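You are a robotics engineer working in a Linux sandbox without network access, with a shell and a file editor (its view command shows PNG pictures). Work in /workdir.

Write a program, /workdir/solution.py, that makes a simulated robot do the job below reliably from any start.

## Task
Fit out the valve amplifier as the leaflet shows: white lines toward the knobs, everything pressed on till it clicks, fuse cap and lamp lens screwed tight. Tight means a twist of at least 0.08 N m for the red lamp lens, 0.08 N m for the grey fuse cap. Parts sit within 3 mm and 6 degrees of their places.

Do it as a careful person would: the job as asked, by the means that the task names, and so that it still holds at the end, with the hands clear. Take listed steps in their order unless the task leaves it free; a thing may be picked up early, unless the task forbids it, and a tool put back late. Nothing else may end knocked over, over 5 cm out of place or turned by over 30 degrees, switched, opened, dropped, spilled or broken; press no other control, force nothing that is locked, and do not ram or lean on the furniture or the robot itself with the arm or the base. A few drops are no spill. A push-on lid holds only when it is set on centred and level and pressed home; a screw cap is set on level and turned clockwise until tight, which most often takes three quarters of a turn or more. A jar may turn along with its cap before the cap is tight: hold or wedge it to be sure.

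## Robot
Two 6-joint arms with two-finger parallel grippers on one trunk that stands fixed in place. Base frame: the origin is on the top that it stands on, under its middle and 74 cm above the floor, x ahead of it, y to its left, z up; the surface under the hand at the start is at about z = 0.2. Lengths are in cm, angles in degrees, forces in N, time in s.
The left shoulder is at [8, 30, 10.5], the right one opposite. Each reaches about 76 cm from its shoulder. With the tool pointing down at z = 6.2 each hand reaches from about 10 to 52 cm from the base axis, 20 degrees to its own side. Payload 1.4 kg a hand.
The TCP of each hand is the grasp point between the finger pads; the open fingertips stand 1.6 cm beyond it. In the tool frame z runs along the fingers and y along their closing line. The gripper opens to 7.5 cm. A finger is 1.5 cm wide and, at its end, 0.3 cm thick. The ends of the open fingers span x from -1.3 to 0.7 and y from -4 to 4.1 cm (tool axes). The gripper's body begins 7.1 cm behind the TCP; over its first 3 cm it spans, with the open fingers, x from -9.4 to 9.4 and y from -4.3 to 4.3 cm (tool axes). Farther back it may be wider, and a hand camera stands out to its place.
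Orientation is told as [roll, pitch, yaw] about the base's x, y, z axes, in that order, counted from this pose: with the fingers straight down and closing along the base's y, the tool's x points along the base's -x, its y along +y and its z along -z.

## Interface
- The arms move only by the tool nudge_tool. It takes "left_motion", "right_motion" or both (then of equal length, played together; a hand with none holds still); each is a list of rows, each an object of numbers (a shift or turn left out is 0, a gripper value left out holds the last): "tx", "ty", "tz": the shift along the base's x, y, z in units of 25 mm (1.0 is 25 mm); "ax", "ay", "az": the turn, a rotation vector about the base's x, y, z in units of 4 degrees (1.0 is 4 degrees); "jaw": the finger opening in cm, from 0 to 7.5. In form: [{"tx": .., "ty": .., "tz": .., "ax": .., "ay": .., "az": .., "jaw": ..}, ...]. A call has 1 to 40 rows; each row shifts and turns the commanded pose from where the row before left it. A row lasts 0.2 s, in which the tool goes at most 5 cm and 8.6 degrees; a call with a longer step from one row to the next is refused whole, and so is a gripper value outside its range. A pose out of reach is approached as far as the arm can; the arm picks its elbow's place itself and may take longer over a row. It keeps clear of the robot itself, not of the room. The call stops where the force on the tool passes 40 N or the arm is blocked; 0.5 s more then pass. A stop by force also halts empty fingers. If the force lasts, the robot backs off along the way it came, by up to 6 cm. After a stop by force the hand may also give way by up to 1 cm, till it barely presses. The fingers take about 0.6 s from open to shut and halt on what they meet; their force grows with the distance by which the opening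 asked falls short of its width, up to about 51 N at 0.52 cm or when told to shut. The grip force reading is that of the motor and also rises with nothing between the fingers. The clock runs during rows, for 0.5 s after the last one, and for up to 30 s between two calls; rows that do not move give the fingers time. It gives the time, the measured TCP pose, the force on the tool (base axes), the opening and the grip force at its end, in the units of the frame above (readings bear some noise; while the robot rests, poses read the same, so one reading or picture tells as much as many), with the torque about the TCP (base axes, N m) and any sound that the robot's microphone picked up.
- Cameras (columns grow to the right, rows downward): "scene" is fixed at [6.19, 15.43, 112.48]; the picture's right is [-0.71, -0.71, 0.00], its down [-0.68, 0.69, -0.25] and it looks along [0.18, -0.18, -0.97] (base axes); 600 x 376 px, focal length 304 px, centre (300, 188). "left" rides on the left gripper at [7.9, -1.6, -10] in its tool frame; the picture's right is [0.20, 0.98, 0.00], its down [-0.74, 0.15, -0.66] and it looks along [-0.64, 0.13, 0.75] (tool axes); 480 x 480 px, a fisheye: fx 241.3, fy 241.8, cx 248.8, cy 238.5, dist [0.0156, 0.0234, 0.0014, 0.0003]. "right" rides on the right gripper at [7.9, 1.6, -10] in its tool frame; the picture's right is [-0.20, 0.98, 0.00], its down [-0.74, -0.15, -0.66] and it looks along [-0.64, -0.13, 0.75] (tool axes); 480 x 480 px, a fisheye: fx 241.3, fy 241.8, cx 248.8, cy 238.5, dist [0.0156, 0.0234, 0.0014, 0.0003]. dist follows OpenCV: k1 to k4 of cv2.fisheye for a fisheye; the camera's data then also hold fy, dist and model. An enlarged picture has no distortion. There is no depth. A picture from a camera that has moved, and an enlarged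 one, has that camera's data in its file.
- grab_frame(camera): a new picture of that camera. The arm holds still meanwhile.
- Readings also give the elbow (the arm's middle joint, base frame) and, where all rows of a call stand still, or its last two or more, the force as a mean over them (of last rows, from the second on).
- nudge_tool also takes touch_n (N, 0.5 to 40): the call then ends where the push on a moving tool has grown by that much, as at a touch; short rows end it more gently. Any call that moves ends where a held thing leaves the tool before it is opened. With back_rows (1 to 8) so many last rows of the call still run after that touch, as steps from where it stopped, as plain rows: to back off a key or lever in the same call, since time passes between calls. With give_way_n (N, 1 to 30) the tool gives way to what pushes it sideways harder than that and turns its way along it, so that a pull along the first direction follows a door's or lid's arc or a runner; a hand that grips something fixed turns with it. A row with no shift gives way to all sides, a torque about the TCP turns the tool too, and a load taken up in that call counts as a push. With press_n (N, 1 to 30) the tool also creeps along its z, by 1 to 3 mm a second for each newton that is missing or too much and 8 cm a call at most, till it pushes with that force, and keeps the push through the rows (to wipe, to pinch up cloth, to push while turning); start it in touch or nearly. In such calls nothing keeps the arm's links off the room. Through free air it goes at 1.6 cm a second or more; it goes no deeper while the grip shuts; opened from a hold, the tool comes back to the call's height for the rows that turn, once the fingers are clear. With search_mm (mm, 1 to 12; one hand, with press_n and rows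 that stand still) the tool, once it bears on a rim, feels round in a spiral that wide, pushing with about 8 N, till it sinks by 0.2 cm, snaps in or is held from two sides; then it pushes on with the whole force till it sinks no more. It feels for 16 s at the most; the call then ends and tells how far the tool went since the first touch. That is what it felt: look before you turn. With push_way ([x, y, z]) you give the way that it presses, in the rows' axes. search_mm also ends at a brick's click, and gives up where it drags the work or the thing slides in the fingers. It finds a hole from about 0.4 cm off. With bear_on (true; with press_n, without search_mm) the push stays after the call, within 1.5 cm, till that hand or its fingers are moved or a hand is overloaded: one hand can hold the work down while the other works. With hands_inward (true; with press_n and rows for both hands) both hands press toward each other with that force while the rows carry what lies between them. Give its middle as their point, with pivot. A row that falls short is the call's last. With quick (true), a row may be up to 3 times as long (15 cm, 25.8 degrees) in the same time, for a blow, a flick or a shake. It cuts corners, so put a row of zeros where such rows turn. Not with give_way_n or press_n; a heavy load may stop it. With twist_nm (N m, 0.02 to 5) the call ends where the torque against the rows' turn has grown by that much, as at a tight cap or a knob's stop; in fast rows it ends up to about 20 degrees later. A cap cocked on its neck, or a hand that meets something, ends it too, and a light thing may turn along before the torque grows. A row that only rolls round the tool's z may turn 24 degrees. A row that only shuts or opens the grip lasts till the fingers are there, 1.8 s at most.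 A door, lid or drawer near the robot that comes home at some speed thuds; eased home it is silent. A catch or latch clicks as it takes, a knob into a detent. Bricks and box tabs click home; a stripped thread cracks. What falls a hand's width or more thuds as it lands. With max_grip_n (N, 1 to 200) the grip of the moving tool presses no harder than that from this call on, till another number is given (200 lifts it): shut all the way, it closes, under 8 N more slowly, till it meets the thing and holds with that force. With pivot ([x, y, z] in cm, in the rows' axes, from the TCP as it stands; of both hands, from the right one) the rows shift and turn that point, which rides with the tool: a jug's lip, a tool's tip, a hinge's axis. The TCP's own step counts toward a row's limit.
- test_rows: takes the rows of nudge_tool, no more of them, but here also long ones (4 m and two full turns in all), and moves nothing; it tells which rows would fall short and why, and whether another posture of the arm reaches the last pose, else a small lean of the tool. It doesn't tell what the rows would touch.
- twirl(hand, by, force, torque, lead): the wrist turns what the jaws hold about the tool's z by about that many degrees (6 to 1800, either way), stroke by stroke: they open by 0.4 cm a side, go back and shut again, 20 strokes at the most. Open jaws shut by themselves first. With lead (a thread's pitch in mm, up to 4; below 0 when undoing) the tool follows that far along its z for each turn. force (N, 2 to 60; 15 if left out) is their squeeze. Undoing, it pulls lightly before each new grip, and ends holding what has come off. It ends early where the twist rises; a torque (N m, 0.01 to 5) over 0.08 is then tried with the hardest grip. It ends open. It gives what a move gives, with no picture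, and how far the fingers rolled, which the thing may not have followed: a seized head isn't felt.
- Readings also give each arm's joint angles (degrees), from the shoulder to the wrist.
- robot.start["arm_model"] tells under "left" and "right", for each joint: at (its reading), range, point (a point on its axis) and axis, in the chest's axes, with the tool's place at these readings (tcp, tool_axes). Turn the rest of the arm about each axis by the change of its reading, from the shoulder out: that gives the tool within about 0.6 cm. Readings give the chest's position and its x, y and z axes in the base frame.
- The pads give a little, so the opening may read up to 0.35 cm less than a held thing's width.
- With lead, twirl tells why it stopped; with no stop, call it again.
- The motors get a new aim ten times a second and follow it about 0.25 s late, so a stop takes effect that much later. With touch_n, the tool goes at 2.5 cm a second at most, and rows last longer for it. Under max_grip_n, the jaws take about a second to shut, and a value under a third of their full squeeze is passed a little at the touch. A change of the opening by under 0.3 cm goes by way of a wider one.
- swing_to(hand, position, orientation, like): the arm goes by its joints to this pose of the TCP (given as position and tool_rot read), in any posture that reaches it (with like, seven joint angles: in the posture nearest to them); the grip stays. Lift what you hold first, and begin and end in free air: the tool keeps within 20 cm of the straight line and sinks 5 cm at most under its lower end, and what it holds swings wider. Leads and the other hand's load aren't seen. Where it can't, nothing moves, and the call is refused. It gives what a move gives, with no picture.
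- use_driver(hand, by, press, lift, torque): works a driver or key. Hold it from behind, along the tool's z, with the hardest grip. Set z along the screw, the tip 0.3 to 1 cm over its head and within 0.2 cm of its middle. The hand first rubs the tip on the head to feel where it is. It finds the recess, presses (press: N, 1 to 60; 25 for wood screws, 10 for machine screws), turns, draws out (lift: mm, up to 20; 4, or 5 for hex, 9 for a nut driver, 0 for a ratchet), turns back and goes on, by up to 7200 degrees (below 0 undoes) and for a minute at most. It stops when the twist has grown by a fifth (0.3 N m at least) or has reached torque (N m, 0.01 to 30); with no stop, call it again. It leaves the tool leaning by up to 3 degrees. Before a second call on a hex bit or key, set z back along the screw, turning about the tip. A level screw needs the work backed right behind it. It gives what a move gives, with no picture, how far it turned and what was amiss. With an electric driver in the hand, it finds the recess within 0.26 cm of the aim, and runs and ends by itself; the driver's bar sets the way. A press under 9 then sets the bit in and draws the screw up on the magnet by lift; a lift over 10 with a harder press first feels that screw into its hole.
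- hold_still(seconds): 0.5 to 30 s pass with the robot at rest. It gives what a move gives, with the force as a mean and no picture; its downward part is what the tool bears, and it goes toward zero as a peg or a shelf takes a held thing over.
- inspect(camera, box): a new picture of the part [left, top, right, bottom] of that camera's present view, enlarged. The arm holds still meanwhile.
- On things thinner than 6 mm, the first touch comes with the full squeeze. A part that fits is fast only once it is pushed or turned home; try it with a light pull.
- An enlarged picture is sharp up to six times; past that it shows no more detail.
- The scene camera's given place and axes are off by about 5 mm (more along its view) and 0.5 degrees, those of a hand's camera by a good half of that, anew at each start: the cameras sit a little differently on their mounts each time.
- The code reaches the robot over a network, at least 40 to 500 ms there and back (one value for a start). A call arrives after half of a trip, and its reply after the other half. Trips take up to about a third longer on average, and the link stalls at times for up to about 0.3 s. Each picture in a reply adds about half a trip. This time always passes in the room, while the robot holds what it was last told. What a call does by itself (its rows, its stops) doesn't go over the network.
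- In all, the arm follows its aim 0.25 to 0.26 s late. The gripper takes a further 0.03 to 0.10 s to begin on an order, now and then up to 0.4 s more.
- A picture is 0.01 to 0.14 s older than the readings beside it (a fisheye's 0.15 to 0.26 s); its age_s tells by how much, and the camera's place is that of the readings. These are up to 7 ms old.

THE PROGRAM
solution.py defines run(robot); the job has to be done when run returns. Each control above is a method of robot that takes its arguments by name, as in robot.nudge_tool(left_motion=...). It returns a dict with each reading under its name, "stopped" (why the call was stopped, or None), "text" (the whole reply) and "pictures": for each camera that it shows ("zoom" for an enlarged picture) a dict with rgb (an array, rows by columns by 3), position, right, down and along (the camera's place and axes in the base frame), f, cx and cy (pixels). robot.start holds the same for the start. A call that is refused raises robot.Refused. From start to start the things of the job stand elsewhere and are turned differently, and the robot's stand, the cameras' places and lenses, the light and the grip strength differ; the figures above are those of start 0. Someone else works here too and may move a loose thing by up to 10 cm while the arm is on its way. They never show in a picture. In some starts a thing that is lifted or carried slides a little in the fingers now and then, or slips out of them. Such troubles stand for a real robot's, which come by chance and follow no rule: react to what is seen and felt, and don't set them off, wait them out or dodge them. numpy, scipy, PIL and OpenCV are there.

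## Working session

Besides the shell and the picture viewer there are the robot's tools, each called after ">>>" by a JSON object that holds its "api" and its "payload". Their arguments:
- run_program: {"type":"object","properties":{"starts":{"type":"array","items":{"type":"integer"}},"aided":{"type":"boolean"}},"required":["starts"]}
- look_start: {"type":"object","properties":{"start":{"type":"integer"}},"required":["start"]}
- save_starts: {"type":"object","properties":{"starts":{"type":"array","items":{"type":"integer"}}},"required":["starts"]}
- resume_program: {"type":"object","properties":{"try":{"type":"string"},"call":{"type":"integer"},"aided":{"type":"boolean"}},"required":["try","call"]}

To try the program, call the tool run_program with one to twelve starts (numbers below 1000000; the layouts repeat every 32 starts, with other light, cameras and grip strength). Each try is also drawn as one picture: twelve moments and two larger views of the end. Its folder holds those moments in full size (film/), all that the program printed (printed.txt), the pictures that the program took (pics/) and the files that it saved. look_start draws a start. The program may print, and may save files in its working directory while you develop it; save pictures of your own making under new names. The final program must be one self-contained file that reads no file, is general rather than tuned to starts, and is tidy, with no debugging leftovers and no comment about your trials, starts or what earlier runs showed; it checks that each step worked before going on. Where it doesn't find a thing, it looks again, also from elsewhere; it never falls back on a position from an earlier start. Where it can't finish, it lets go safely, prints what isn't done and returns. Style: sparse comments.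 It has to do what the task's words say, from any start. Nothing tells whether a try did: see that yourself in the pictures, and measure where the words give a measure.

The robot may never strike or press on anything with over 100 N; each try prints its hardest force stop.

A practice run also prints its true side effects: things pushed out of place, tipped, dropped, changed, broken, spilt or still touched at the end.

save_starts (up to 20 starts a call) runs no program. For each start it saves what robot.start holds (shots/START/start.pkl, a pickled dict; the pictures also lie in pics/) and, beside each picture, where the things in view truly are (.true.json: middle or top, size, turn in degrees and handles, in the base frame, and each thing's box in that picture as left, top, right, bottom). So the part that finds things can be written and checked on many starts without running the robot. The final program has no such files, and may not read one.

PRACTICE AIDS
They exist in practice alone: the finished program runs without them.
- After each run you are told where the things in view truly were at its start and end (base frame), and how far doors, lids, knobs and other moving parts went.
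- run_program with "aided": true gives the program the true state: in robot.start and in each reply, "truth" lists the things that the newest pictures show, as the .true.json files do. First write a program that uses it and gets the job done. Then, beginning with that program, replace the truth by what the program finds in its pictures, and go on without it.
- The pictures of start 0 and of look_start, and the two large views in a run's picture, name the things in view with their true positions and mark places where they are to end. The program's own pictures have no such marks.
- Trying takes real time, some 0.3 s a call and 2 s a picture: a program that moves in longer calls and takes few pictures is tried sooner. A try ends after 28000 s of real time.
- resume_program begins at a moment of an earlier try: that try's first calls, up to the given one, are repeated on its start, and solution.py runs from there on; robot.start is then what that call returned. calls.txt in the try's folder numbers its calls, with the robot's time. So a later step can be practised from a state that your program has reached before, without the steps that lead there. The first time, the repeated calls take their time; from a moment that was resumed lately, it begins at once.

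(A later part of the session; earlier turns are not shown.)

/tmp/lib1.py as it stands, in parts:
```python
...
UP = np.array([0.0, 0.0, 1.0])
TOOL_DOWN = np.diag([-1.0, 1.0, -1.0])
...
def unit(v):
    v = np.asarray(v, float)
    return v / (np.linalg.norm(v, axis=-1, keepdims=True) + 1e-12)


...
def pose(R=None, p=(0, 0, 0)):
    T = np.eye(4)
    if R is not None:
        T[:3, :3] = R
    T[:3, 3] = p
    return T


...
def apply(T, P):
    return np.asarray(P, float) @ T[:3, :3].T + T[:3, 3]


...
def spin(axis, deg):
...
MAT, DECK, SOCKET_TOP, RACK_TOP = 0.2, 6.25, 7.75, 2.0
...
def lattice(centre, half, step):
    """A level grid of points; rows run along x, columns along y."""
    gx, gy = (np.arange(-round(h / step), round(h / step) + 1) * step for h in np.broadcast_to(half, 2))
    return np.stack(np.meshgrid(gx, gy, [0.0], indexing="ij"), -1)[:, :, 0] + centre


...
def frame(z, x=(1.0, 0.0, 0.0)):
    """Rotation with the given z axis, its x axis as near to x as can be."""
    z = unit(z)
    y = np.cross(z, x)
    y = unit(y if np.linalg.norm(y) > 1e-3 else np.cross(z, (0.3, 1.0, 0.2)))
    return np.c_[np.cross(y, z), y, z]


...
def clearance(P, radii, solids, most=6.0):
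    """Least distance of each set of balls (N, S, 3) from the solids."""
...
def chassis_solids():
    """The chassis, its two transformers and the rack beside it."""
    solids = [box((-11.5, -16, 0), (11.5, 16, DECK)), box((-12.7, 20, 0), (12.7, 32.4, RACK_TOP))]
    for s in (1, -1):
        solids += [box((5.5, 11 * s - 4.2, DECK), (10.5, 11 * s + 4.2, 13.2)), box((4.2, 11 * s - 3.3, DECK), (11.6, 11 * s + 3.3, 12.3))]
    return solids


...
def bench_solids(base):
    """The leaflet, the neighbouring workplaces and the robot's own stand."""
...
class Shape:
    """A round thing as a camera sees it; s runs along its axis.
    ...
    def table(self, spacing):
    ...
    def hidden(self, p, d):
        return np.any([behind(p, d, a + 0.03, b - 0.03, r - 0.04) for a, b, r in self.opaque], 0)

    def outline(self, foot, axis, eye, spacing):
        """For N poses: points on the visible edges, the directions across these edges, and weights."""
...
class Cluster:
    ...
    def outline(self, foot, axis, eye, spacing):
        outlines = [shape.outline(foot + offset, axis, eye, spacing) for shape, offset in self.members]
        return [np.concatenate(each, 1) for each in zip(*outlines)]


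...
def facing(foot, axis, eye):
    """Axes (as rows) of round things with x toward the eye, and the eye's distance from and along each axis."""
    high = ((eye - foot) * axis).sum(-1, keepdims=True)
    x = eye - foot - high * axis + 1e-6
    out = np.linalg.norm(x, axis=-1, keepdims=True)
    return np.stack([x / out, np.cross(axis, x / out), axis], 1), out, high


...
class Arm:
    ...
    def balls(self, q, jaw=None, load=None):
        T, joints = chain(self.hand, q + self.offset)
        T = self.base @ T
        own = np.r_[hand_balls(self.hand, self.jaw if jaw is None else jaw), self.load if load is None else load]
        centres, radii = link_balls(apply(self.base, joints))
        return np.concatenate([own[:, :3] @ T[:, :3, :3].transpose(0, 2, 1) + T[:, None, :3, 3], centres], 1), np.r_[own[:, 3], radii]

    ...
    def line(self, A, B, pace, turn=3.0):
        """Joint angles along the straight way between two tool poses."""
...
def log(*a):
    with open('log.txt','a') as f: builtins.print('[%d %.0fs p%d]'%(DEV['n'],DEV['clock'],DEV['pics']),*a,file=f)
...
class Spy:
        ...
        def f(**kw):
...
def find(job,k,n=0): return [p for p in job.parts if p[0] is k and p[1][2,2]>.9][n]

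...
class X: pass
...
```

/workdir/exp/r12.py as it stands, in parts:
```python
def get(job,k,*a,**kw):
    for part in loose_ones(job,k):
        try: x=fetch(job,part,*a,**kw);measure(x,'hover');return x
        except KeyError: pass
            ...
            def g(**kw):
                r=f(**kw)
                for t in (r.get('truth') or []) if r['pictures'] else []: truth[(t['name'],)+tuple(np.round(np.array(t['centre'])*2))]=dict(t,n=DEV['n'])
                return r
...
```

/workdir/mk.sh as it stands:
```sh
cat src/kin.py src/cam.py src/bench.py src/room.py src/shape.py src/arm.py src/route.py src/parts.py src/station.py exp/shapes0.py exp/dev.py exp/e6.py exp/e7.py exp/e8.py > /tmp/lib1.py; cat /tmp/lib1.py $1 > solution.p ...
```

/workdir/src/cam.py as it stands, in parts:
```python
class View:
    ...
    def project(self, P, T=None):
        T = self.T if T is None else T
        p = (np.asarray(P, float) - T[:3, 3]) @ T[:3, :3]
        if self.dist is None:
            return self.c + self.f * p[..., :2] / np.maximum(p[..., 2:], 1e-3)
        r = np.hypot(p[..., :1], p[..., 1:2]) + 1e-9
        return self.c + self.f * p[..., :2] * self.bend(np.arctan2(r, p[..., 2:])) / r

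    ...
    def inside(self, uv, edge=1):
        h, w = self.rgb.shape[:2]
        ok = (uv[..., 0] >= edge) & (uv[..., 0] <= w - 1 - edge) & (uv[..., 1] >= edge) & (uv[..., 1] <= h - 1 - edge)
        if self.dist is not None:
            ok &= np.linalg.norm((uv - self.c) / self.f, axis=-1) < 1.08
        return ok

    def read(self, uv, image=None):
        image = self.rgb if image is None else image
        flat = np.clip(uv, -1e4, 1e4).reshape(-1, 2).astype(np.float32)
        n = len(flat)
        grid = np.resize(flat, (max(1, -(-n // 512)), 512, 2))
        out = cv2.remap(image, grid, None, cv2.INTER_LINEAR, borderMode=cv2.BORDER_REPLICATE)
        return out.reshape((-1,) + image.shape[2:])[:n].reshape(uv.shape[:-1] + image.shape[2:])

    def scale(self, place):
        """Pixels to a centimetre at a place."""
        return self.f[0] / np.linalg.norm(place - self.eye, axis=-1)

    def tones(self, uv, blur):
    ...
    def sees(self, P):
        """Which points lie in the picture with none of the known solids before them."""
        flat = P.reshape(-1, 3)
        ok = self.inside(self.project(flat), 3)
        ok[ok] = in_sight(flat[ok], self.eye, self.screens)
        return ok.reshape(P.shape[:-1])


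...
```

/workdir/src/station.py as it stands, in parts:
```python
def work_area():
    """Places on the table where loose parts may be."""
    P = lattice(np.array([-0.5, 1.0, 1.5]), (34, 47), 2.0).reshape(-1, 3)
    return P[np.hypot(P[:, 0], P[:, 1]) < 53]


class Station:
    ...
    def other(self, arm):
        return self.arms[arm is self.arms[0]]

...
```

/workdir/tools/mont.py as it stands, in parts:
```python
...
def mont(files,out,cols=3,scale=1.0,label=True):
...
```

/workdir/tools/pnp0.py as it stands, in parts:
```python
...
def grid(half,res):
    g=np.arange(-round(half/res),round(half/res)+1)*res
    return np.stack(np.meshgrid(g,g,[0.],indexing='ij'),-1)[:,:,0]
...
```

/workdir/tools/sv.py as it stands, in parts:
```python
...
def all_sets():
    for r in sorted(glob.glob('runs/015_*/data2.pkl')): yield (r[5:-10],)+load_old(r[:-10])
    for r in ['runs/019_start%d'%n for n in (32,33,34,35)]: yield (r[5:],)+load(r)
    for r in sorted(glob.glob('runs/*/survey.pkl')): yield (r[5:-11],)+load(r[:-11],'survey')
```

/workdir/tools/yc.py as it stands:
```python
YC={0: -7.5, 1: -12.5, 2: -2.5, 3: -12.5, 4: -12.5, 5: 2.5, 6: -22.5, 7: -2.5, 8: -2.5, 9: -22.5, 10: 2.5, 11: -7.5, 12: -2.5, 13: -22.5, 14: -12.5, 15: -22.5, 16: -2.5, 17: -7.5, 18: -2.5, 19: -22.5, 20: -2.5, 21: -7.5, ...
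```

View /tmp/a.png

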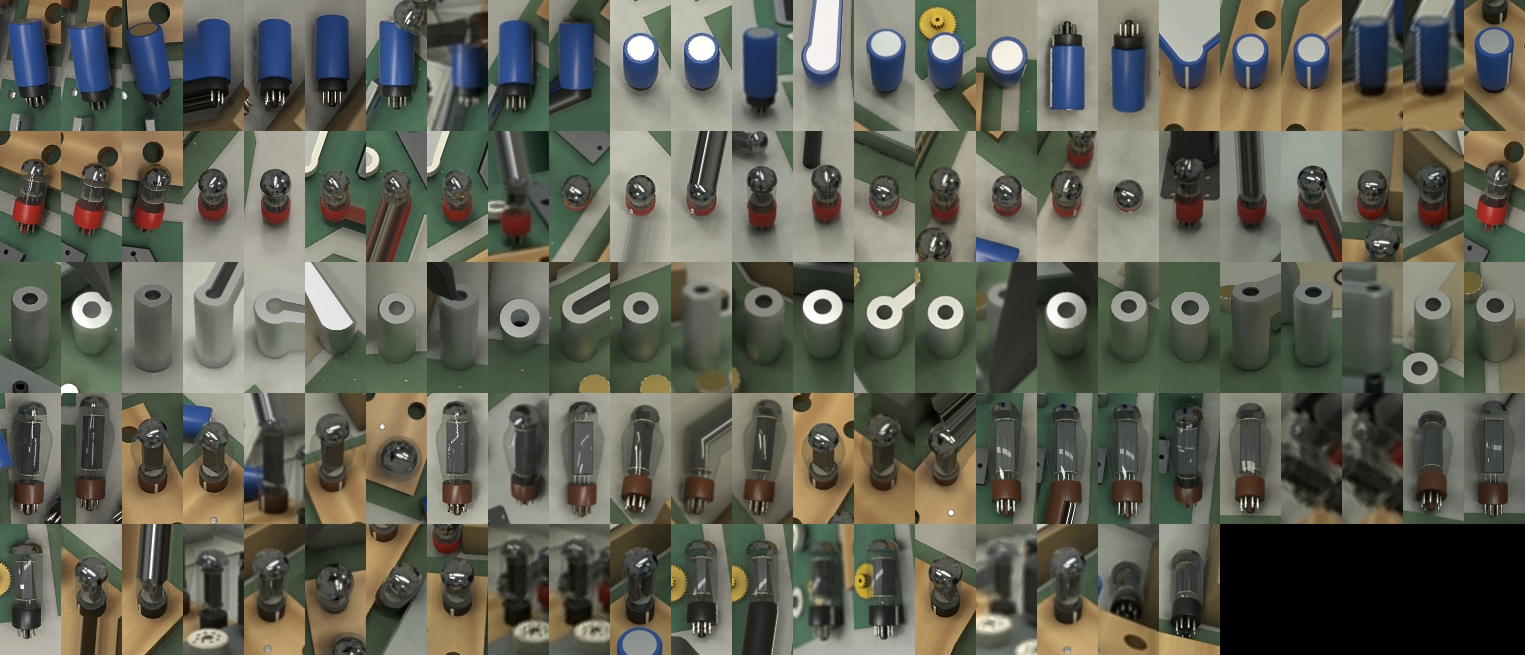

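```bash
cd /workdir && cat > src/parts.py <<'E'


# Colours as log(red / green), log(blue / green) and log brightness, then the spread of each.
BLUE = (-0.34, 0.45, 4.3, 0.15, 0.17, 0.7)
RED = (0.95, -0.17, 4.15, 0.33, 0.15, 0.7)
BROWN = (0.33, -0.22, 4.1, 0.09, 0.09, 0.5)
BLACK = (0.0, -0.08, 3.6, 0.13, 0.13, 0.45)
GREY = (-0.02, -0.07, 4.35, 0.055, 0.07, 0.45)
SILVER = (-0.02, -0.06, 4.9, 0.055, 0.07, 0.7)
BRASS = (0.1, -0.47, 4.75, 0.06, 0.13, 0.7)
CREAM = (0.04, -0.22, 4.7, 0.07, 0.08, 0.55)


class Kind:
    """A sort of part. Its frame has z along its axis, from its foot, and x toward its white line.

    body: stretches (s, s, radius); grips: heights at which to hold it; line: (s, s, radius) of the white line;
    skin: rings (colour, s, radius, axial share of the normal, weight)."""

    def __init__(self, name, body, grips, shape, skin, line=None):
        self.name, self.body, self.grips, self.shape, self.line = name, body, grips, shape, line
        self.length, self.radius = body[-1][1], max(r for _, _, r in body)
        self.balls = np.array([(0, 0, s, r) for a, b, r in body for s in
                               np.linspace(min(a + 0.8 * r, (a + b) / 2), max(b - 0.8 * r, (a + b) / 2), math.ceil((b - a) / r))])
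        self.skin = np.array([(s, r, math.radians(angle), lean, weight) + colour for colour, s, r, lean, weight in skin
                              for angle in ((0, 120, 240) if lean else (-42, 0, 42))], np.float32).T

    def width(self, s):
        return 2 * max(r for a, b, r in self.body if b > s - 0.5 and a < s + 2)


def valve(name, colour, bulb, grips, glass, dome):
    top = bulb[-1][1]
    crown = [v for a in np.radians([0, 12, 25, 40, 55, 70]) for v in (top - 1.15 * (1 - math.sin(a)), dome * math.cos(a))]
    shape = Shape([(1.4, 1.5, 1.5), (3.4, 1.5, 1), (4.3, 1.2, 0.5), (top - 2, 1.2, 0.3), (top - 1.15, dome, 0.3)],
                  [(1.5, 1.5, 1.5, 3.3, 1.5), glass, (1, *crown)],
                  [(1.4, 3.4, 1.5), (top - 1.15, top - 0.6, dome - 0.11), (4.3, top - 2, 1.15)])
    skin = [(colour, 2.0, 1.5, 0, 2), (colour, 2.8, 1.5, 0, 2), (GREY, 4.9, 1.0, 0, 1), (GREY, top / 2 + 1.1, 1.0, 0, 1),
            (GREY, top - 2.4, 1.0, 0, 1), (GREY, top - 0.4, 1.0, 0.7, 1)]
    return Kind(name, [(0, 1.4, 1.0), (1.4, 3.4, 1.5)] + bulb, grips, shape, skin, (1.65, 3.15, 1.53))


def button(name, radius, height, grip, side, top):
    shape = Shape([(0, radius - 0.01, 1), (height, radius - 0.09, 1)], [(1, 0, radius, height - 0.1, radius)],
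                  [(0, height - 0.1, radius - 0.01)])
    return Kind(name, [(0, height, radius)], (grip,), shape, [(side, height / 2, radius, 0, 1.5), (top, height, radius - 0.5, 1, 1)])


CAPACITOR = Kind("blue capacitor", [(0, 1.4, 1.0), (1.4, 2.6, 1.5), (2.6, 8.9, 1.75)], (6.4, 5.0, 7.8),
                 Shape([(1.4, 1.5, 1), (2.6, 1.72, 1), (8.88, 1.66, 0.6), (8.92, 1.35, 1)],
                       [(1, 1.5, 1.5, 2.5, 1.5), (1, 2.8, 1.75, 8.7, 1.75)], [(1.4, 2.6, 1.5), (2.6, 8.8, 1.74), (8, 8.9, 1.65)]),
                 [(BLACK, 1.9, 1.5, 0, 1.5), (BLUE, 3.3, 1.75, 0, 1), (BLUE, 5.7, 1.75, 0, 1), (BLUE, 8.2, 1.75, 0, 1),
                  (SILVER, 8.9, 0.7, 1, 1)], (3.2, 8.3, 1.78))
SMALL = valve("small red valve", RED, [(3.4, 7.8, 1.4)], (5.0, 5.9), (0.5, 3.6, 1.43, 6.6, 1.43), 1.42)
TALL = valve("tall black valve", BLACK, [(3.4, 10.0, 1.65)], (6.8, 5.4, 8.1), (0.5, 4.2, 1.65, 8.6, 1.65), 1.62)
BIG = valve("big brown valve", BROWN, [(3.4, 5.5, 1.8), (5.5, 8.9, 2.2), (8.9, 11.6, 1.6)], (7.7,),
            (0.4, 3.6, 1.45, 5, 1.78, 7.2, 2.2, 8, 2.2, 8.6, 2.05, 9.8, 1.5), 1.5)
CAN = Kind("screening can", [(0, 8.5, 1.9)], (6.4, 7.4),
           Shape([(0, 1.92, 1), (8.5, 1.7, 1), (8.5, 0.78, 1)], [(1, 0, 1.92, 1, 1.92, 1.2, 1.88, 8.1, 1.88)],
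                 [(0, 8.2, 1.88), (8, 8.5, 1.7)]),
           [(GREY, 4.5, 1.9, 0, 0.5), (GREY, 7.5, 1.9, 0, 1), (SILVER, 8.5, 1.25, 1, 1)])
FUSE = Kind("fuse", [(0, 3.2, 0.3)], (2.9,),
            Shape([(3.2, 0.27, 1), (2.6, 0.31, 0.5), (0.6, 0.31, 0.5), (0, 0.27, 1)], [(1, 0, 0.305, 3.2, 0.305)], [(0, 3.2, 0.3)]),
            [(SILVER, 1.0, 0.2, 0, 1), (SILVER, 2.3, 0.2, 0, 1), (SILVER, 3.2, 0.05, 1, 1)])
CAP = button("grey fuse cap", 1.1, 2.3, 1.6, GREY, SILVER)
LENS = button("red lamp lens", 1.13, 1.9, 1.4, RED, RED)
BIG_KNOB = button("big cream knob", 1.58, 2.0, 1.35, CREAM, BRASS)
KNOB = button("small black knob", 1.09, 2.0, 1.35, BLACK, BRASS)
PAD = np.array([-0.2, 0.0, 1.0])  # the point of the tool that is laid on a part's axis


def grasp_poses(turn, tilt, height):
    """Tool poses in a part's frame. At turn 0 the camera is on the white line's side; tilt lowers the camera."""
    turn, tilt, height = np.broadcast_arrays(turn, tilt, height)
    G = np.zeros(turn.shape + (4, 4))
    G[..., :3, :3] = spin(2, turn + 180) @ spin(1, -tilt) @ TOOL_DOWN
    G[..., :3, 3] = height[..., None] * UP - G[..., :3, :3] @ PAD
    G[..., 3, 3] = 1
    return G
E
cat > exp/shapes0.py <<'E'

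def draw(v,sh,T,size=None,spacing=.2):
    im=cv2.resize(v.rgb,None,fx=2,fy=2,interpolation=cv2.INTER_CUBIC)
    P,N,w=(a[0] for a in sh.outline(T[None,:3,3],T[None,:3,2],v.eye,spacing));P=P[(w>0)&v.sees(P)]
    for p in v.project(P): cv2.circle(im,tuple(np.rint((p*2+.5)*16).astype(int).tolist()),32,(255,0,255),-1,cv2.LINE_AA,4)
    return cv2.resize(im,(size,size*im.shape[0]//im.shape[1]),interpolation=cv2.INTER_AREA) if size else im
for k in (CAPACITOR,SMALL,TALL,BIG,CAN,FUSE,CAP,LENS,BIG_KNOB,KNOB): k.keyed=k.line is not None
E
cat > src/find.py <<'E'


def features(view, blur):
    """For each pixel: its colour as in the colour table, and the doubled direction of its edge."""
    tone = np.log(cv2.GaussianBlur(view.rgb.astype(np.float32), (0, 0), max(0.5 * blur, 0.7)) + 12)
    gx, gy = (cv2.Sobel(tone, -1, k, 1 - k) * max(blur, 1.4) / 8 for k in (1, 0))
    xx, yy, xy = (gx * gx).sum(-1), (gy * gy).sum(-1), (gx * gy).sum(-1)
    edge = cv2.GaussianBlur(np.dstack([xx - yy, 2 * xy, xx + yy]), (0, 0), max(0.6 * blur, 0.7))
    colour = tone @ np.float32([(1, 0, 1 / 3), (-1, -1, 1 / 3), (0, 1, 1 / 3)])
    return colour, edge[..., :2] / (edge[..., 2:] + 0.02)


def likeness(kind, foot, axis, view, maps, spacing, exact=False):
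    """For N poses, weighted sums of the fit of edges and of colours in one view, and their weights."""
    eye = view.eye.astype(np.float32)
    P, across, weight = kind.shape.outline(foot, axis, eye, spacing)
    uv = view.project(P)
    along = view.project(P + 0.002 * np.cross(across, eye - P)) - uv
    u, v = along[..., 0], along[..., 1]
    edge = view.read(uv, maps[1])
    fit = (edge[..., 0] * (v * v - u * u) - 2 * edge[..., 1] * u * v) / (u * u + v * v + 1e-9)
    weight = weight * (view.sees(P) if exact else view.inside(uv)) / weight.sum(1, keepdims=True)
    s, r, angle, lean, share = kind.skin[:5]
    R, out, high = facing(foot, axis, eye)
    p = np.stack([r * np.cos(angle), r * np.sin(angle), s])[:, None]
    d = np.stack([out - p[0], 0 * out - p[1], high - p[2]])
    square = (np.sqrt(1 - lean ** 2) * (d[0] * p[0] + d[1] * p[1]) / r + lean * d[2]) / np.hypot(d[0], d[2])
    P = foot[:, None] + p[:, 0].T @ R
    uv = view.project(P)
    share = share * np.maximum(square - 0.2, 0) * ~kind.shape.hidden(p, d) * (view.sees(P) if exact else view.inside(uv)) / share.sum()
    colour = view.read(uv, maps[0])
    match = np.exp(-0.5 * (((colour - kind.skin[5:8].T) / kind.skin[8:].T) ** 2).sum(-1))
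    match = np.log(0.1 + 0.9 * np.maximum(match, 0.5 * lean * (colour[..., 2] > 5.25)))
    return np.stack([(fit * weight).sum(1), weight.sum(1), (match * share).sum(1), share.sum(1)])


def scan(sets, views, blur, exact=False):
    """How much like its kind each pose looks in all views; sets are (kind, middles, axes)."""
    sums = [np.zeros((4, len(middle)), np.float32) for _, middle, _ in sets]
    for view in views:
        maps = None
        for (kind, middle, axis), total in zip(sets, sums):
            top = middle + 0.8 * kind.radius * UP
            seen = np.flatnonzero(view.inside(view.project(top)))
            _, first, back = np.unique(np.rint(top[seen]) @ (1e6, 1e3, 1), return_index=True, return_inverse=True)
            seen = seen[view.sees(top[seen[first]])[back]]
            if len(seen):
                scale = view.scale(middle[seen])
                maps = maps or features(view, blur * np.percentile(scale, 60))
                for at in range(0, len(seen), 1500):
                    k = seen[at:at + 1500]
                    foot = (middle[k] - axis[k] * kind.length / 2).astype(np.float32)
                    spacing = min(4 * blur, 0.25 * kind.length)
                    total[:, k] += (likeness(kind, foot, axis[k].astype(np.float32), view, maps, spacing, exact)
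                                    * np.clip(scale[at:at + 1500] / 6 - 0.5, 0, 1))
    return [np.maximum(t[0], 0) / (t[1] + 0.35) * np.exp((t[2] - 0.08) / (t[3] + 0.1)) for t in sums]


def ground(P):
    """Height of the table, the rack or the chassis under each point."""
    x, y = np.abs(P[..., 0]), P[..., 1]
    return np.where((x < 11.5) & (abs(y) < 16), DECK, np.where((x < 12.7) & (y > 20) & (y < 32.4), RACK_TOP, MAT / 2))


def resting_poses(kind, cells, step, lying):
    """Middles and axes of a part at rest about the cells of a 2 cm grid."""
    count = round(2 / step)
    fine = np.array([(i, j, 0) for i in range(count) for j in range(count)]) * 2 / count - (1 - 1 / count, 1 - 1 / count, 0)
    P = (cells[:, None] + fine).reshape(-1, 3)
    floor = ground(P)
    if not lying:
        P[:, 2] = np.where((floor == RACK_TOP) & (kind.length > 3) & (kind is not CAN), 0.6 if kind.line else MAT, floor) + kind.length / 2
        return P, np.tile(UP, (len(P), 1))
    P[:, 2] = floor + kind.radius
    turns = spin(2, np.linspace(0, 360, max(12, round(2.4 * kind.length / step)), endpoint=False))
    middle, axis = np.repeat(P, len(turns), 0), np.tile(turns[:, :, 0], (len(P), 1))
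    rise = ground(middle + 0.4 * kind.length * axis) - ground(middle - 0.4 * kind.length * axis)
    axis = unit(axis + np.clip(rise * 2 / kind.length, -1.2, 1.2)[:, None] * UP)
    middle[:, 2] = np.where(rise == 0, middle[:, 2], 0.9 + np.abs(axis[:, 2]) * kind.length / 2)
    return middle, axis


def distinct(score, middle, axis, reach, count):
    """Indices of the best poses that differ from each other."""
    order, best = np.argsort(-score)[:3000], []
    while len(order) and len(best) < count:
        k = order[0]
        best.append(k)
        order = order[np.linalg.norm(middle[order] - middle[k], axis=1) + reach * np.linalg.norm(axis[order] - axis[k], axis=1) > 2.5]
    return best


def candidates(wanted, views, cells, rng):
    """Likely poses of parts among the cells, best first, as (score, kind, pose); wanted are (kind, lying)."""
    kept = []
    for coarse, step in ((False, 0.5), (True, 1.0)):
        sets = [(kind, *resting_poses(kind, cells, step, lying)) for kind, lying in wanted if (lying and kind.length > 4) == coarse]
        for (kind, middle, axis), score in zip(sets, scan(sets, views, 0.5 * step)):
            best = distinct(score, middle, axis, kind.length / 2, 8)
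            kept.append((kind, middle[best], axis[best]))
    for blur in (0.35, 0.3, 0.22, 0.16, 0.16):
        sets = []
        for kind, middle, axis in kept:
            noise = rng.normal(0, 0.6 * blur, (2, len(middle), 100, 3)) * rng.uniform(0.2, 1.2, (100, 1))
            noise[:, :, 0] = 0
            tipped = noise[1] * (2 / kind.length if axis[0, 2] < 0.9 else 0.12)
            sets.append((kind, (middle[:, None] + noise[0]).reshape(-1, 3), unit(axis[:, None] + tipped).reshape(-1, 3)))
        scores = [score.reshape(-1, 100) for score in scan(sets, views, blur, True)]
        picks = [score.argmax(1) + 100 * np.arange(len(score)) for score in scores]
        kept = [(kind, middle[k], axis[k]) for (kind, middle, axis), k in zip(sets, picks)]
    found = [(float(value), kind, pose(frame(a), m - a * kind.length / 2))
             for (kind, middle, axis), score in zip(kept, scores) for m, a, value in zip(middle, axis, score.max(1))]
    return sorted(found, key=lambda each: -each[0])
E
python3 - <<'E'
s=open('src/cam.py').read()
s=s.replace('''        T = self.T if T is None else T
        p = (np.asarray(P, float) - T[:3, 3]) @ T[:3, :3]
        if self.dist is None:
            return self.c + self.f * p[..., :2] / np.maximum(p[..., 2:], 1e-3)
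''','''        T = (self.T if T is None else T).astype(P.dtype)
        p = (P - T[:3, 3]) @ T[:3, :3]
        if self.dist is None:
            return self.c.astype(P.dtype) + p[..., :2] * (float(self.f[0]) / np.maximum(p[..., 2:], 1e-3))
''')
s=s.replace('''        return self.f[0] / np.linalg.norm(place - self.eye, axis=-1)
''','''        far = np.linalg.norm(place - self.eye, axis=-1)
        return self.f[0] / (far if self.dist is not None else np.maximum((place - self.eye) @ self.T[:3, 2], 0.6 * far))
''')
open('src/cam.py','w').write(s)
E
sed -i 's#src/station.py#src/find.py src/station.py#' mk.sh; sh mk.sh exp/r12.py
cat > tools/det.py <<'E'
import sys;sys.path[:0]=['tools']
from sv import *
KINDS=(CAPACITOR,SMALL,TALL,BIG,CAN,CAP,LENS,BIG_KNOB,KNOB);SN=dict(zip(KINDS,'C r T B can cap lens K k'.split()))
for name,V,P,d in all_sets():
    if sys.argv[1:] and not any(a in name for a in sys.argv[1:]): continue
    yc=YC[int(name.split('start')[1])%32];C=work_area();C=C[(clearance(C[:,None]+[0,0,1.2],np.array([-.5]),chassis_solids()+bench_solids(pose(p=(-35,-yc,0))))>0)]
    t=time.process_time();F=candidates([(k,False) for k in KINDS]+[(k,True) for k in KINDS[:4]],V,C,np.random.default_rng(0));o=[]
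    for k in KINDS:
        mid=lambda k,T:apply(T,(0,0,k.length/2));s='%s:'%SN[k];used=[]
        for kk,T,tl in P:
            if kk is k:
                L=[(sc,max(np.linalg.norm(X[:3,3]-T[:3,3]),np.linalg.norm(apply(X,UP*k.length)-apply(T,UP*k.length)))) for sc,k2,X in F if k2 is k];L=[x for x in L if x[1]<2]
                s+=('L' if tl>30 else '')+('%d(%.1f) '%(L[0][0]*100,L[0][1]) if L else 'MISS ')
        L=[(sc,[SN.get(kk,'f') for kk,T,_ in P if np.linalg.norm((mid(kk,T)-mid(k,X))[:2])<2.5]) for sc,k2,X in F if k2 is k and not any(kk is k and np.linalg.norm(X[:3,3]-T[:3,3])<2 for kk,T,_ in P)]
        o.append(s+'/%d%s'%(L[0][0]*100,''.join(L[0][1])))
    print(name,'%.0fs'%(time.process_time()-t),' '.join(o),flush=True)
E
OMP_NUM_THREADS=1 python3 tools/det.py
```

```text
015_start1 18s C:L26(1.1) L24(0.4) /14r r:L25(0.8) 42(0.6) /20T T:L14(0.7) /21r B:L8(1.2) 20(0.7) /18 can:36(0.2) 38(0.2) /18 cap:38(0.3) /28 lens:23(0.3) /17 K:39(0.1) /38 k:42(0.1) 44(0.1) /22
015_start17 25s C:L22(1.0) 41(0.8) /19 r:34(0.7) 44(0.3) /18 T:19(0.3) /22 B:15(0.3) L17(0.4) /24 can:15(0.3) 33(1.8) /18r cap:28(0.5) /26 lens:30(0.7) /20 K:48(0.1) /27 k:58(0.6) 46(0.9) /27K
015_start20 23s C:36(0.4) LMISS /33C r:34(0.3) 39(0.1) /26T T:MISS /29r B:L16(0.9) 20(0.4) /31r can:31(0.2) 30(0.2) /19r cap:40(0.4) /24 lens:21(0.3) /16 K:41(0.1) /36 k:56(0.4) 57(0.3) /17K
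019_start32 38s C:41(0.2) 49(0.2) /21 r:39(0.4) 36(0.4) /23 T:21(0.3) /26 B:L14(0.3) L22(0.4) /29 can:31(0.2) 29(0.3) /20 cap:37(0.1) /23 lens:33(0.2) /14 K:27(0.1) /33 k:42(0.2) 31(0.2) /14
019_start33 33s C:L24(1.1) L32(0.8) /18r r:L29(1.1) 48(0.3) /20 T:L23(0.3) /28r B:LMISS 23(0.5) /20r can:31(0.1) 31(0.3) /19r cap:42(0.4) /30 lens:34(0.4) /18 K:38(0.3) /40 k:39(0.1) 31(0.3) /17
019_start34 31s C:LMISS 36(0.2) /25C r:41(0.2) 47(0.3) /24k T:18(0.3) /24k B:L10(0.4) LMISS /18 can:37(0.2) 38(0.5) /19 cap:45(0.5) /37k lens:35(0.4) /37k K:39(0.1) /38 k:50(0.1) 44(0.2) /17
019_start35 38s C:41(0.4) 39(0.5) /17can r:34(0.4) 40(0.2) /13can T:L19(1.0) /15can B:L17(1.5) LMISS /18 can:19(0.3) 24(0.6) /17 cap:21(1.0) /46 lens:31(0.7) /26 K:25(0.1) /37 k:24(0.7) 54(0.5) /12
```

```bash
cd /workdir && python3 - <<'E'
s=open('src/find.py').read()
a=s.index("def likeness");b=s.index("def ground")
s=s[:a]+'''def edge_fit(kind, foot, axis, view, maps, shown):
    """For N poses, the weighted fit of the outline to the edges in one view, and the weight."""
    eye = view.eye.astype(np.float32)
    P, across, weight = kind.sketch.outline(foot, axis, eye, min(0.9, 0.25 * kind.length))
    uv = view.project(P)
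    u, v = np.moveaxis(view.project(P + 0.002 * np.cross(across, eye - P)) - uv, -1, 0)
    edge = view.read(uv, maps[1])
    fit = (edge[..., 0] * (v * v - u * u) - 2 * edge[..., 1] * u * v) / (u * u + v * v + 1e-9)
    weight = weight * shown(P, uv) / weight.sum(1, keepdims=True)
    return np.stack([fit * weight, weight]).sum(-1, keepdims=True)


def colour_fit(kind, foot, axis, view, maps, shown):
    """For N poses, the weighted fit of each of the part's colours in one view, and the weights."""
    s, r, angle, lean = kind.skin[:4]
    R, out, high = facing(foot, axis, view.eye.astype(np.float32))
    p = np.stack([r * np.cos(angle), r * np.sin(angle), s])[:, None]
    d = np.stack([out - p[0], 0 * out - p[1], high - p[2]])
    square = (np.sqrt(1 - lean ** 2) * (d[0] * p[0] + d[1] * p[1]) / r + lean * d[2]) / np.hypot(d[0], d[2])
    P = foot[:, None] + p[:, 0].T @ R
    uv = view.project(P)
    weight = np.clip(2 * square - 0.3, 0, 1) * ~kind.shape.hidden(p, d) * shown(P, uv)
    colour = view.read(uv, maps[0])
    fit = np.exp(-0.5 * (((colour - kind.skin[4:7].T) / kind.skin[7:].T) ** 2).sum(-1))
    fit = np.maximum(fit, 0.4 * lean * (colour[..., 2] > 5.25))
    return np.stack([fit * weight, weight]) @ kind.patches


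def gather(fit, sets, views, blur, exact):
    """Sums a fit over the views that show each pose."""
    sums = [np.zeros((2, len(middle), kind.patches.shape[1]), np.float32) for kind, middle, _ in sets]
    for view in views:
        maps = None
        for (kind, middle, axis), total in zip(sets, sums):
            top = middle + 0.8 * kind.radius * UP
            seen = np.flatnonzero(view.inside(view.project(top)) & (view.scale(top) > 3.5))
            _, first, back = np.unique(np.rint(top[seen]) @ (1e6, 1e3, 1), return_index=True, return_inverse=True)
            seen = seen[view.sees(top[seen[first]])[back]]
            for at in range(0, len(seen), 1500):
                k = seen[at:at + 1500]
                maps = maps or features(view, blur * np.median(view.scale(middle[seen])))
                foot, up = np.float32([middle[k] - axis[k] * kind.length / 2, axis[k]])
                each = fit(kind, foot, up, view, maps, lambda P, uv: view.sees(P) if exact else view.inside(uv))
                total[:, k] += each * np.minimum(view.scale(foot) / 6 - 0.5, 1)[:, None]
    return sums


def scan(sets, views, blur, exact=False):
    """How much like its kind each pose looks in all views; sets are (kind, middles, axes)."""
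    scores = [((fit + 0.015) / (weight + 0.1)).prod(1) for fit, weight in gather(colour_fit, sets, views, blur, exact)]
    picks = [np.argsort(-score)[:6000] for score in scores]
    sets = [(kind, middle[k], axis[k]) for (kind, middle, axis), k in zip(sets, picks)]
    for score, k, (fit, weight) in zip(scores, picks, gather(edge_fit, sets, views, blur, exact)):
        edges = np.zeros(len(score))
        edges[k] = np.maximum(fit / (weight + 0.35), 0)[:, 0]
        score[:] = np.sqrt(score) * edges
    return scores


'''+s[b:]
open('src/find.py','w').write(s)
s=open('src/parts.py').read()
s=s.replace("axial share of the normal, weight).\"\"\"","axial share of the normal); sketch: the edges that show from afar.\"\"\"")
s=s.replace("skin, line=None):","skin, line=None, sketch=None):")
a=s.index("        self.skin = np");b=s.index("    def width")
s=s[:a]+'''        spots = [(s, r, math.radians(angle), lean) + colour for colour, s, r, lean in skin
                 for angle in ((0, 120, 240) if lean else (-42, 0, 42))]
        patches = np.float32([[spot[4:] == colour for colour in sorted({ring[0] for ring in skin})] for spot in spots])
        self.skin, self.patches, self.sketch = np.float32(spots).T, patches / patches.sum(0), sketch or shape

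'''+s[b:]
a=s.index("    shape = Shape([(1.4, 1.5, 1.5)");b=s.index("def button")
s=s[:a]+'''    rings, flanks = [(1.4, 1.5, 1.5), (3.4, 1.5, 1), (top - 1.15, dome, 0.3)], [(1.5, 1.5, 1.5, 3.3, 1.5), (1, *crown)]
    opaque = [(1.4, 3.4, 1.5), (top - 1.15, top - 0.6, dome - 0.11), (4.3, top - 2, 1.15)]
    shape = Shape(rings + [(4.3, 1.2, 0.5), (top - 2, 1.2, 0.3)], flanks + [glass], opaque)
    sketch = Shape(rings, flanks + [(0.7, 4.4, 1.05, top - 2, 1.05)], opaque)
    skin = [(colour, 1.9, 1.5, 0), (colour, 2.9, 1.5, 0), (GREY, 4.9, 0.9, 0), (GREY, top / 2 + 1.1, 0.9, 0),
            (GREY, top - 2.4, 0.9, 0), (GREY, top - 0.5, 1.0, 0.7)]
    return Kind(name, [(0, 1.4, 1.0), (1.4, 3.4, 1.5)] + bulb, grips, shape, skin, (1.65, 3.15, 1.53), sketch)


'''+s[b:]
s=s.replace("radius, 0, 1.5), (top, height, radius - 0.5, 1, 1)]","radius, 0), (top, height, radius - 0.45, 1), (top, height, 0.2, 1)]")
import re
s=re.sub(r"\((BLACK|BLUE|SILVER|GREY), ([\d.]+), ([\d.]+), ([\d.]+), [\d.]+\)",r"(\1, \2, \3, \4)",s)
open('src/parts.py','w').write(s)
s=open('tools/det.py').read()
s=s.replace("for name,V,P,d in","""ims=[]
def crop(V,k,T,txt):
    c=apply(T,(0,0,k.length/2));L=sorted([v for v in V if v.sees(c[None])[0]],key=lambda v:-v.scale(c))[:2];o=[]
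    for v in L:
        e=unit(v.eye-c);g=lattice(0,(k.length/2+1.5)*np.array([1,.8]),(k.length/2+1.5)/40);y=unit(np.cross(T[:3,2],e));im=v.read(v.project(c+g[...,1:2]*y-g[...,:1]*np.cross(e,y))).copy()
        Q,_,w=(a[0] for a in k.sketch.outline(T[None,:3,3],T[None,:3,2],v.eye,.5));Q=Q[w>0];Q=v.eye+(Q-v.eye)*(((c-v.eye)@e)/((Q-v.eye)@e))[:,None]-c;st=(k.length/2+1.5)/40
        for q in Q: im[int(np.clip(round(40-q@np.cross(e,y)/st),0,80)),int(np.clip(round(32+q@y/st),0,64))]=(255,0,255)
        o.append(im)
    o=np.hstack((o+[np.zeros((81,65,3),np.uint8)]*2)[:2]);cv2.putText(o,txt,(0,10),0,.38,(255,255,0));return o
for name,V,P,d in""")
s=s.replace("<2.5]) for sc","<2.5],X) for sc").replace("        o.append(s+","        ims.append(crop(V,k,L[0][2],'%s %d z%.1f'%(SN[k],L[0][0]*100,L[0][2][2,3])))\n        o.append(s+")+"mont(ims,'/tmp/a.png',9)\n"
open('tools/det.py','w').write(s)
E
sh mk.sh exp/r12.py; rm -f /tmp/a.png; OMP_NUM_THREADS=1 python3 tools/det.py
```

```text
015_start1 15s C:L7(0.8) L10(0.2) /4C r:L26(0.8) 40(0.4) /13 T:L17(0.7) /16B B:L13(0.6) 21(0.3) /9 can:37(0.2) 38(0.2) /16 cap:36(0.3) /21 lens:34(0.3) /29k K:42(0.1) /16 k:35(0.1) 35(0.1) /8
015_start17 18s C:L15(1.3) 20(0.7) /7 r:33(0.6) 46(0.4) /10 T:23(0.3) /16B B:20(0.3) L18(0.6) /18r can:MISS 29(1.4) /19r cap:27(0.4) /25 lens:36(0.4) /30 K:45(0.1) /11 k:26(0.3) 43(0.6) /14K
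015_start20 17s C:22(0.2) LMISS /14C r:35(0.2) 34(0.2) /15T T:14(0.8) /15k B:L13(0.8) 18(0.4) /24r can:24(0.2) 23(0.4) /15 cap:36(0.3) /21 lens:31(0.3) /17 K:37(0.2) /14 k:56(0.4) 59(0.3) /8K
019_start32 23s C:27(0.2) 36(0.2) /2C r:39(0.3) 38(0.3) /9r T:22(0.3) /24 B:L17(0.2) L20(0.1) /14r can:27(0.2) 22(0.2) /20 cap:30(0.1) /24 lens:44(0.3) /24r K:25(0.2) /15 k:29(0.2) 20(0.2) /10
019_start33 24s C:L14(1.0) L13(1.0) /4C r:L29(1.2) 48(0.3) /14 T:LMISS /21 B:L13(0.7) 22(0.3) /11r can:29(0.1) 31(0.3) /14r cap:39(0.3) /25 lens:43(0.2) /24r K:38(0.3) /16 k:29(0.1) 27(0.3) /7
019_start34 23s C:LMISS 27(0.3) /11C r:42(0.2) 45(0.3) /11k T:21(0.5) /13k B:L15(0.3) LMISS /16 can:34(0.2) 32(0.1) /14 cap:45(0.5) /20 lens:43(0.4) /43k K:38(0.2) /16 k:50(0.1) 21(0.2) /7
019_start35 32s C:30(0.4) 25(0.5) /4 r:37(0.4) 39(0.2) /8r T:LMISS /17 B:LMISS LMISS /15 can:13(0.3) 22(0.6) /10 cap:21(1.2) /20 lens:38(0.7) /21r K:27(0.1) /13 k:18(0.1) 56(0.5) /6
```

View /tmp/a.png

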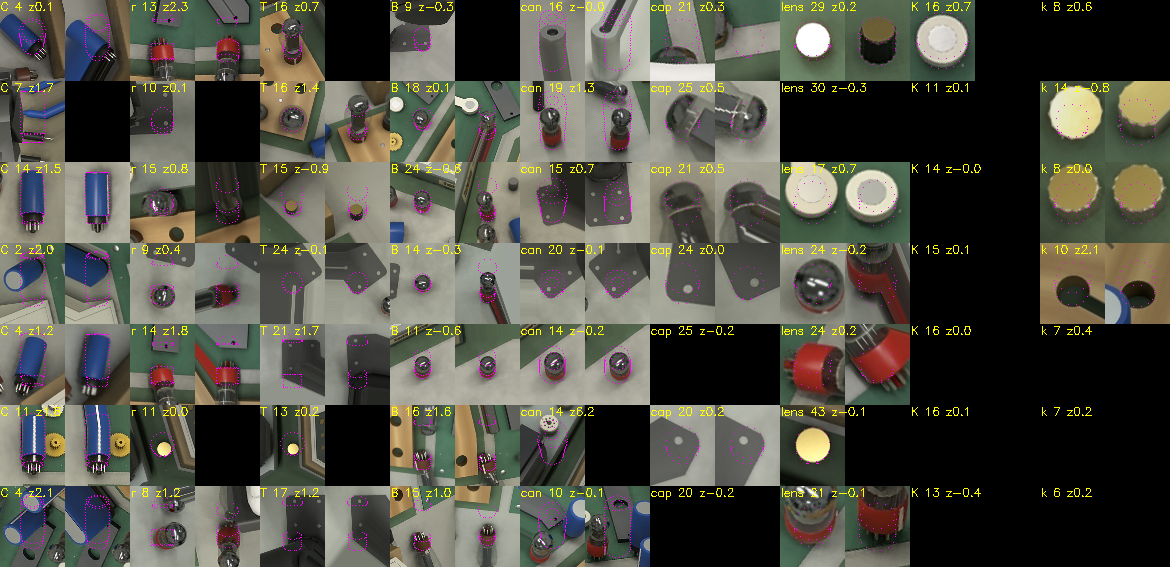

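```bash
cd /workdir && python3 - <<'E'
s=open('src/find.py').read()
s=s.replace('''    P, across, weight = kind.sketch.outline(foot, axis, eye, min(0.9, 0.25 * kind.length))
''','''    spacing = min(0.9, 0.25 * kind.length)
    P, across, weight = kind.sketch.outline(foot, axis, eye, spacing)
''')
s=s.replace('''    return np.stack([fit * weight, weight]).sum(-1, keepdims=True)
''','''    _, _, angle, slope, side, _ = kind.sketch.table(spacing)
    angle = np.where(side == 0, angle, side * (math.pi / 2 - np.arctan(slope)))
    sides = np.maximum(np.cos(angle[:, None] - np.arange(4) * math.pi / 2), 0) ** 2
    each = (np.maximum((fit * weight) @ sides, 0) + 0.006) / (weight @ sides + 0.03)
    return np.stack([4 / (1 / each).sum(1) * weight.sum(1), weight.sum(1)])[..., None]
''').replace("the weighted fit of the outline to the edges in one view","the weighted fit of all four sides of the outline to the edges in one view")
a=s.index("def candidates")
s=s[:a]+'''def propose(wanted, views, cells):
    """Rough poses of parts among the cells, as sets for scan(); wanted are (kind, lying)."""
    kept = []
    for coarse, step in ((False, 0.5), (True, 1.0)):
        sets = [(kind, *resting_poses(kind, cells, step, lying)) for kind, lying in wanted if (lying and kind.length > 4) == coarse]
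        for (kind, middle, axis), score in zip(sets, scan(sets, views, 0.5 * step)):
            best = distinct(score, middle, axis, kind.length / 2, 8)
            kept.append((kind, middle[best], axis[best]))
    return kept


def sharpen(kept, views, rng):
    """Improves rough poses; gives them best first, as (score, kind, pose)."""
    heights = [np.repeat(middle[:, 2], 100) for _, middle, _ in kept]
    for blur in (0.35, 0.3, 0.22, 0.16, 0.16):
        sets = []
        for kind, middle, axis in kept:
            noise = rng.normal(0, 0.6 * blur, (2, len(middle), 100, 3)) * rng.uniform(0.2, 1.2, (100, 1))
            noise[:, :, 0] = 0
            tipped = noise[1] * np.where(axis[:, None, 2:] < 0.9, 2 / kind.length, 0.2)
            sets.append((kind, (middle[:, None] + noise[0]).reshape(-1, 3), unit(axis[:, None] + tipped).reshape(-1, 3)))
        scores = [(score / (1 + ((middle[:, 2] - z) / 1.2) ** 2)).reshape(-1, 100)
                  for score, (_, middle, _), z in zip(scan(sets, views, blur, True), sets, heights)]
        picks = [score.argmax(1) + 100 * np.arange(len(score)) for score in scores]
        kept = [(kind, middle[k], axis[k]) for (kind, middle, axis), k in zip(sets, picks)]
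    found = [(float(value), kind, pose(frame(a), m - a * kind.length / 2))
             for (kind, middle, axis), score in zip(kept, scores) for m, a, value in zip(middle, axis, score.max(1))]
    return sorted(found, key=lambda each: -each[0])


def overlap(kind, T, other, U):
    gaps = np.linalg.norm(apply(T, kind.balls[:, :3])[:, None] - apply(U, other.balls[:, :3]), axis=-1)
    return (gaps < 0.8 * (kind.balls[:, 3:] + other.balls[:, 3])).any()
'''
open('src/find.py','w').write(s)
s=open('src/parts.py').read()
s=s.replace("BROWN =","SCARLET = (1.0, -0.17, 4.4, 0.45, 0.15, 0.7)\nBROWN =").replace("RED, RED)","RED, SCARLET)")
open('src/parts.py','w').write(s)
s=open('tools/det.py').read()
a=s.index("    t=time.process_time()")
s=s[:a]+'''    t=time.process_time();kept=propose([(k,False) for k in KINDS]+[(k,True) for k in KINDS[:4]],V,C);t1=time.process_time();F=sharpen(kept,V,np.random.default_rng(0));o=[];A=[]
    mid=lambda k,T:apply(T,(0,0,k.length/2))
    for f in F:
        if not any(overlap(f[1],f[2],g[1],g[2]) for g in A): A.append(f)
    for k in KINDS:
        n=sum(p[0] is k for p in P);s=SN[k]+':'
        for i,(sc,_,X) in enumerate([a for a in A if a[1] is k][:n+1]):
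            e=min(np.linalg.norm(mid(k,X)-mid(k,T)) for kk,T,_ in P if kk is k)
            s+=('/' if i==n else '')+('L' if X[2,2]<.8 else '')+'%d'%(sc*100)+('(%.1f)'%e if e<1.5 else 'X' if i<n else '')+' '
            if (i<n)!=(e<1.5) or (i<n and (e>.7 or sc<.13)): ims.append(crop(V,k,X,'%s %s %d %.1f'%(name[-2:],SN[k],sc*100,e)))
        o.append(s)
    print(name,'%.0f+%.0fs'%(t1-t,time.process_time()-t1),''.join(o).replace('(0.','(.'),flush=True)
mont(ims,'/tmp/a.png',7,1.5)
'''
open('tools/det.py','w').write(s)
E
sh mk.sh exp/r12.py; rm -f /tmp/a.png; OMP_NUM_THREADS=1 python3 tools/det.py
```

```text
015_start1 5+8s C:L5(.4) L4(.9) r:27(.4) L17(.2) /5 T:12X /9 B:14(.1) 8X /4 can:34(.1) 31(.1) /9 cap:33(.2) /17 lens:17(.2) /3 K:37(.1) /12 k:32(.1) 31(.1) /3 
015_start17 6+11s C:16(.3) L9(.3) /3 r:33(.3) 19(.3) /3 T:14(.2) /L8 B:15(.2) L15(.3) /4 can:26(.7) 5X /4 cap:25(.4) /8 lens:17(.1) K:41(.1) /10 k:30(.4) 23(.2) /2 
015_start20 7+9s C:20(.1) L8(.2) /1 r:27(.1) 25(.1) /10 T:B:12(.2) L5X can:23(.2) 21(.1) /10 cap:30(.1) /18 lens:9(.2) /3 K:31(.2) /12 k:51(.1) 50(.2) /5 
019_start32 8+13s C:32(.2) 24(.2) r:34(.3) 25(.1) T:14(.3) /6 B:L10(.2) 6X /6 can:26(.1) 19(.2) /7 cap:25(.1) /17 lens:28(.1) /5 K:22(.1) /13 k:25(.1) 20(.1) /8 
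019_start33 10+14s C:L10(.3) 1X r:40(.1) L20(.2) /1 T:L13X /8 B:17(.1) L4X /4 can:27(.1) 26(.2) /5 cap:34(.2) /15 lens:32(.2) /1 K:34(.2) /14 k:25(.1) 23(.1) /4 
019_start34 9+14s C:23(.2) 2X /1 r:34(.2) 33(.1) /1 T:14(.3) /6 B:L12X 3X can:31(.1) 30(.1) /7 cap:40(.2) /13 lens:31(.1) /1 K:34(.1) /15 k:45(.1) 19(.2) /5 
019_start35 10+20s C:24(.3) 22(.3) /2 r:30(.1) 26(.3) /3 T:L9X /L7 B:L9X 3X /2 can:21(.1) 8X /7 cap:17(.1) /16 lens:30(.6) K:26(.1) /8 k:47(.2) 14(.2) /1 
```

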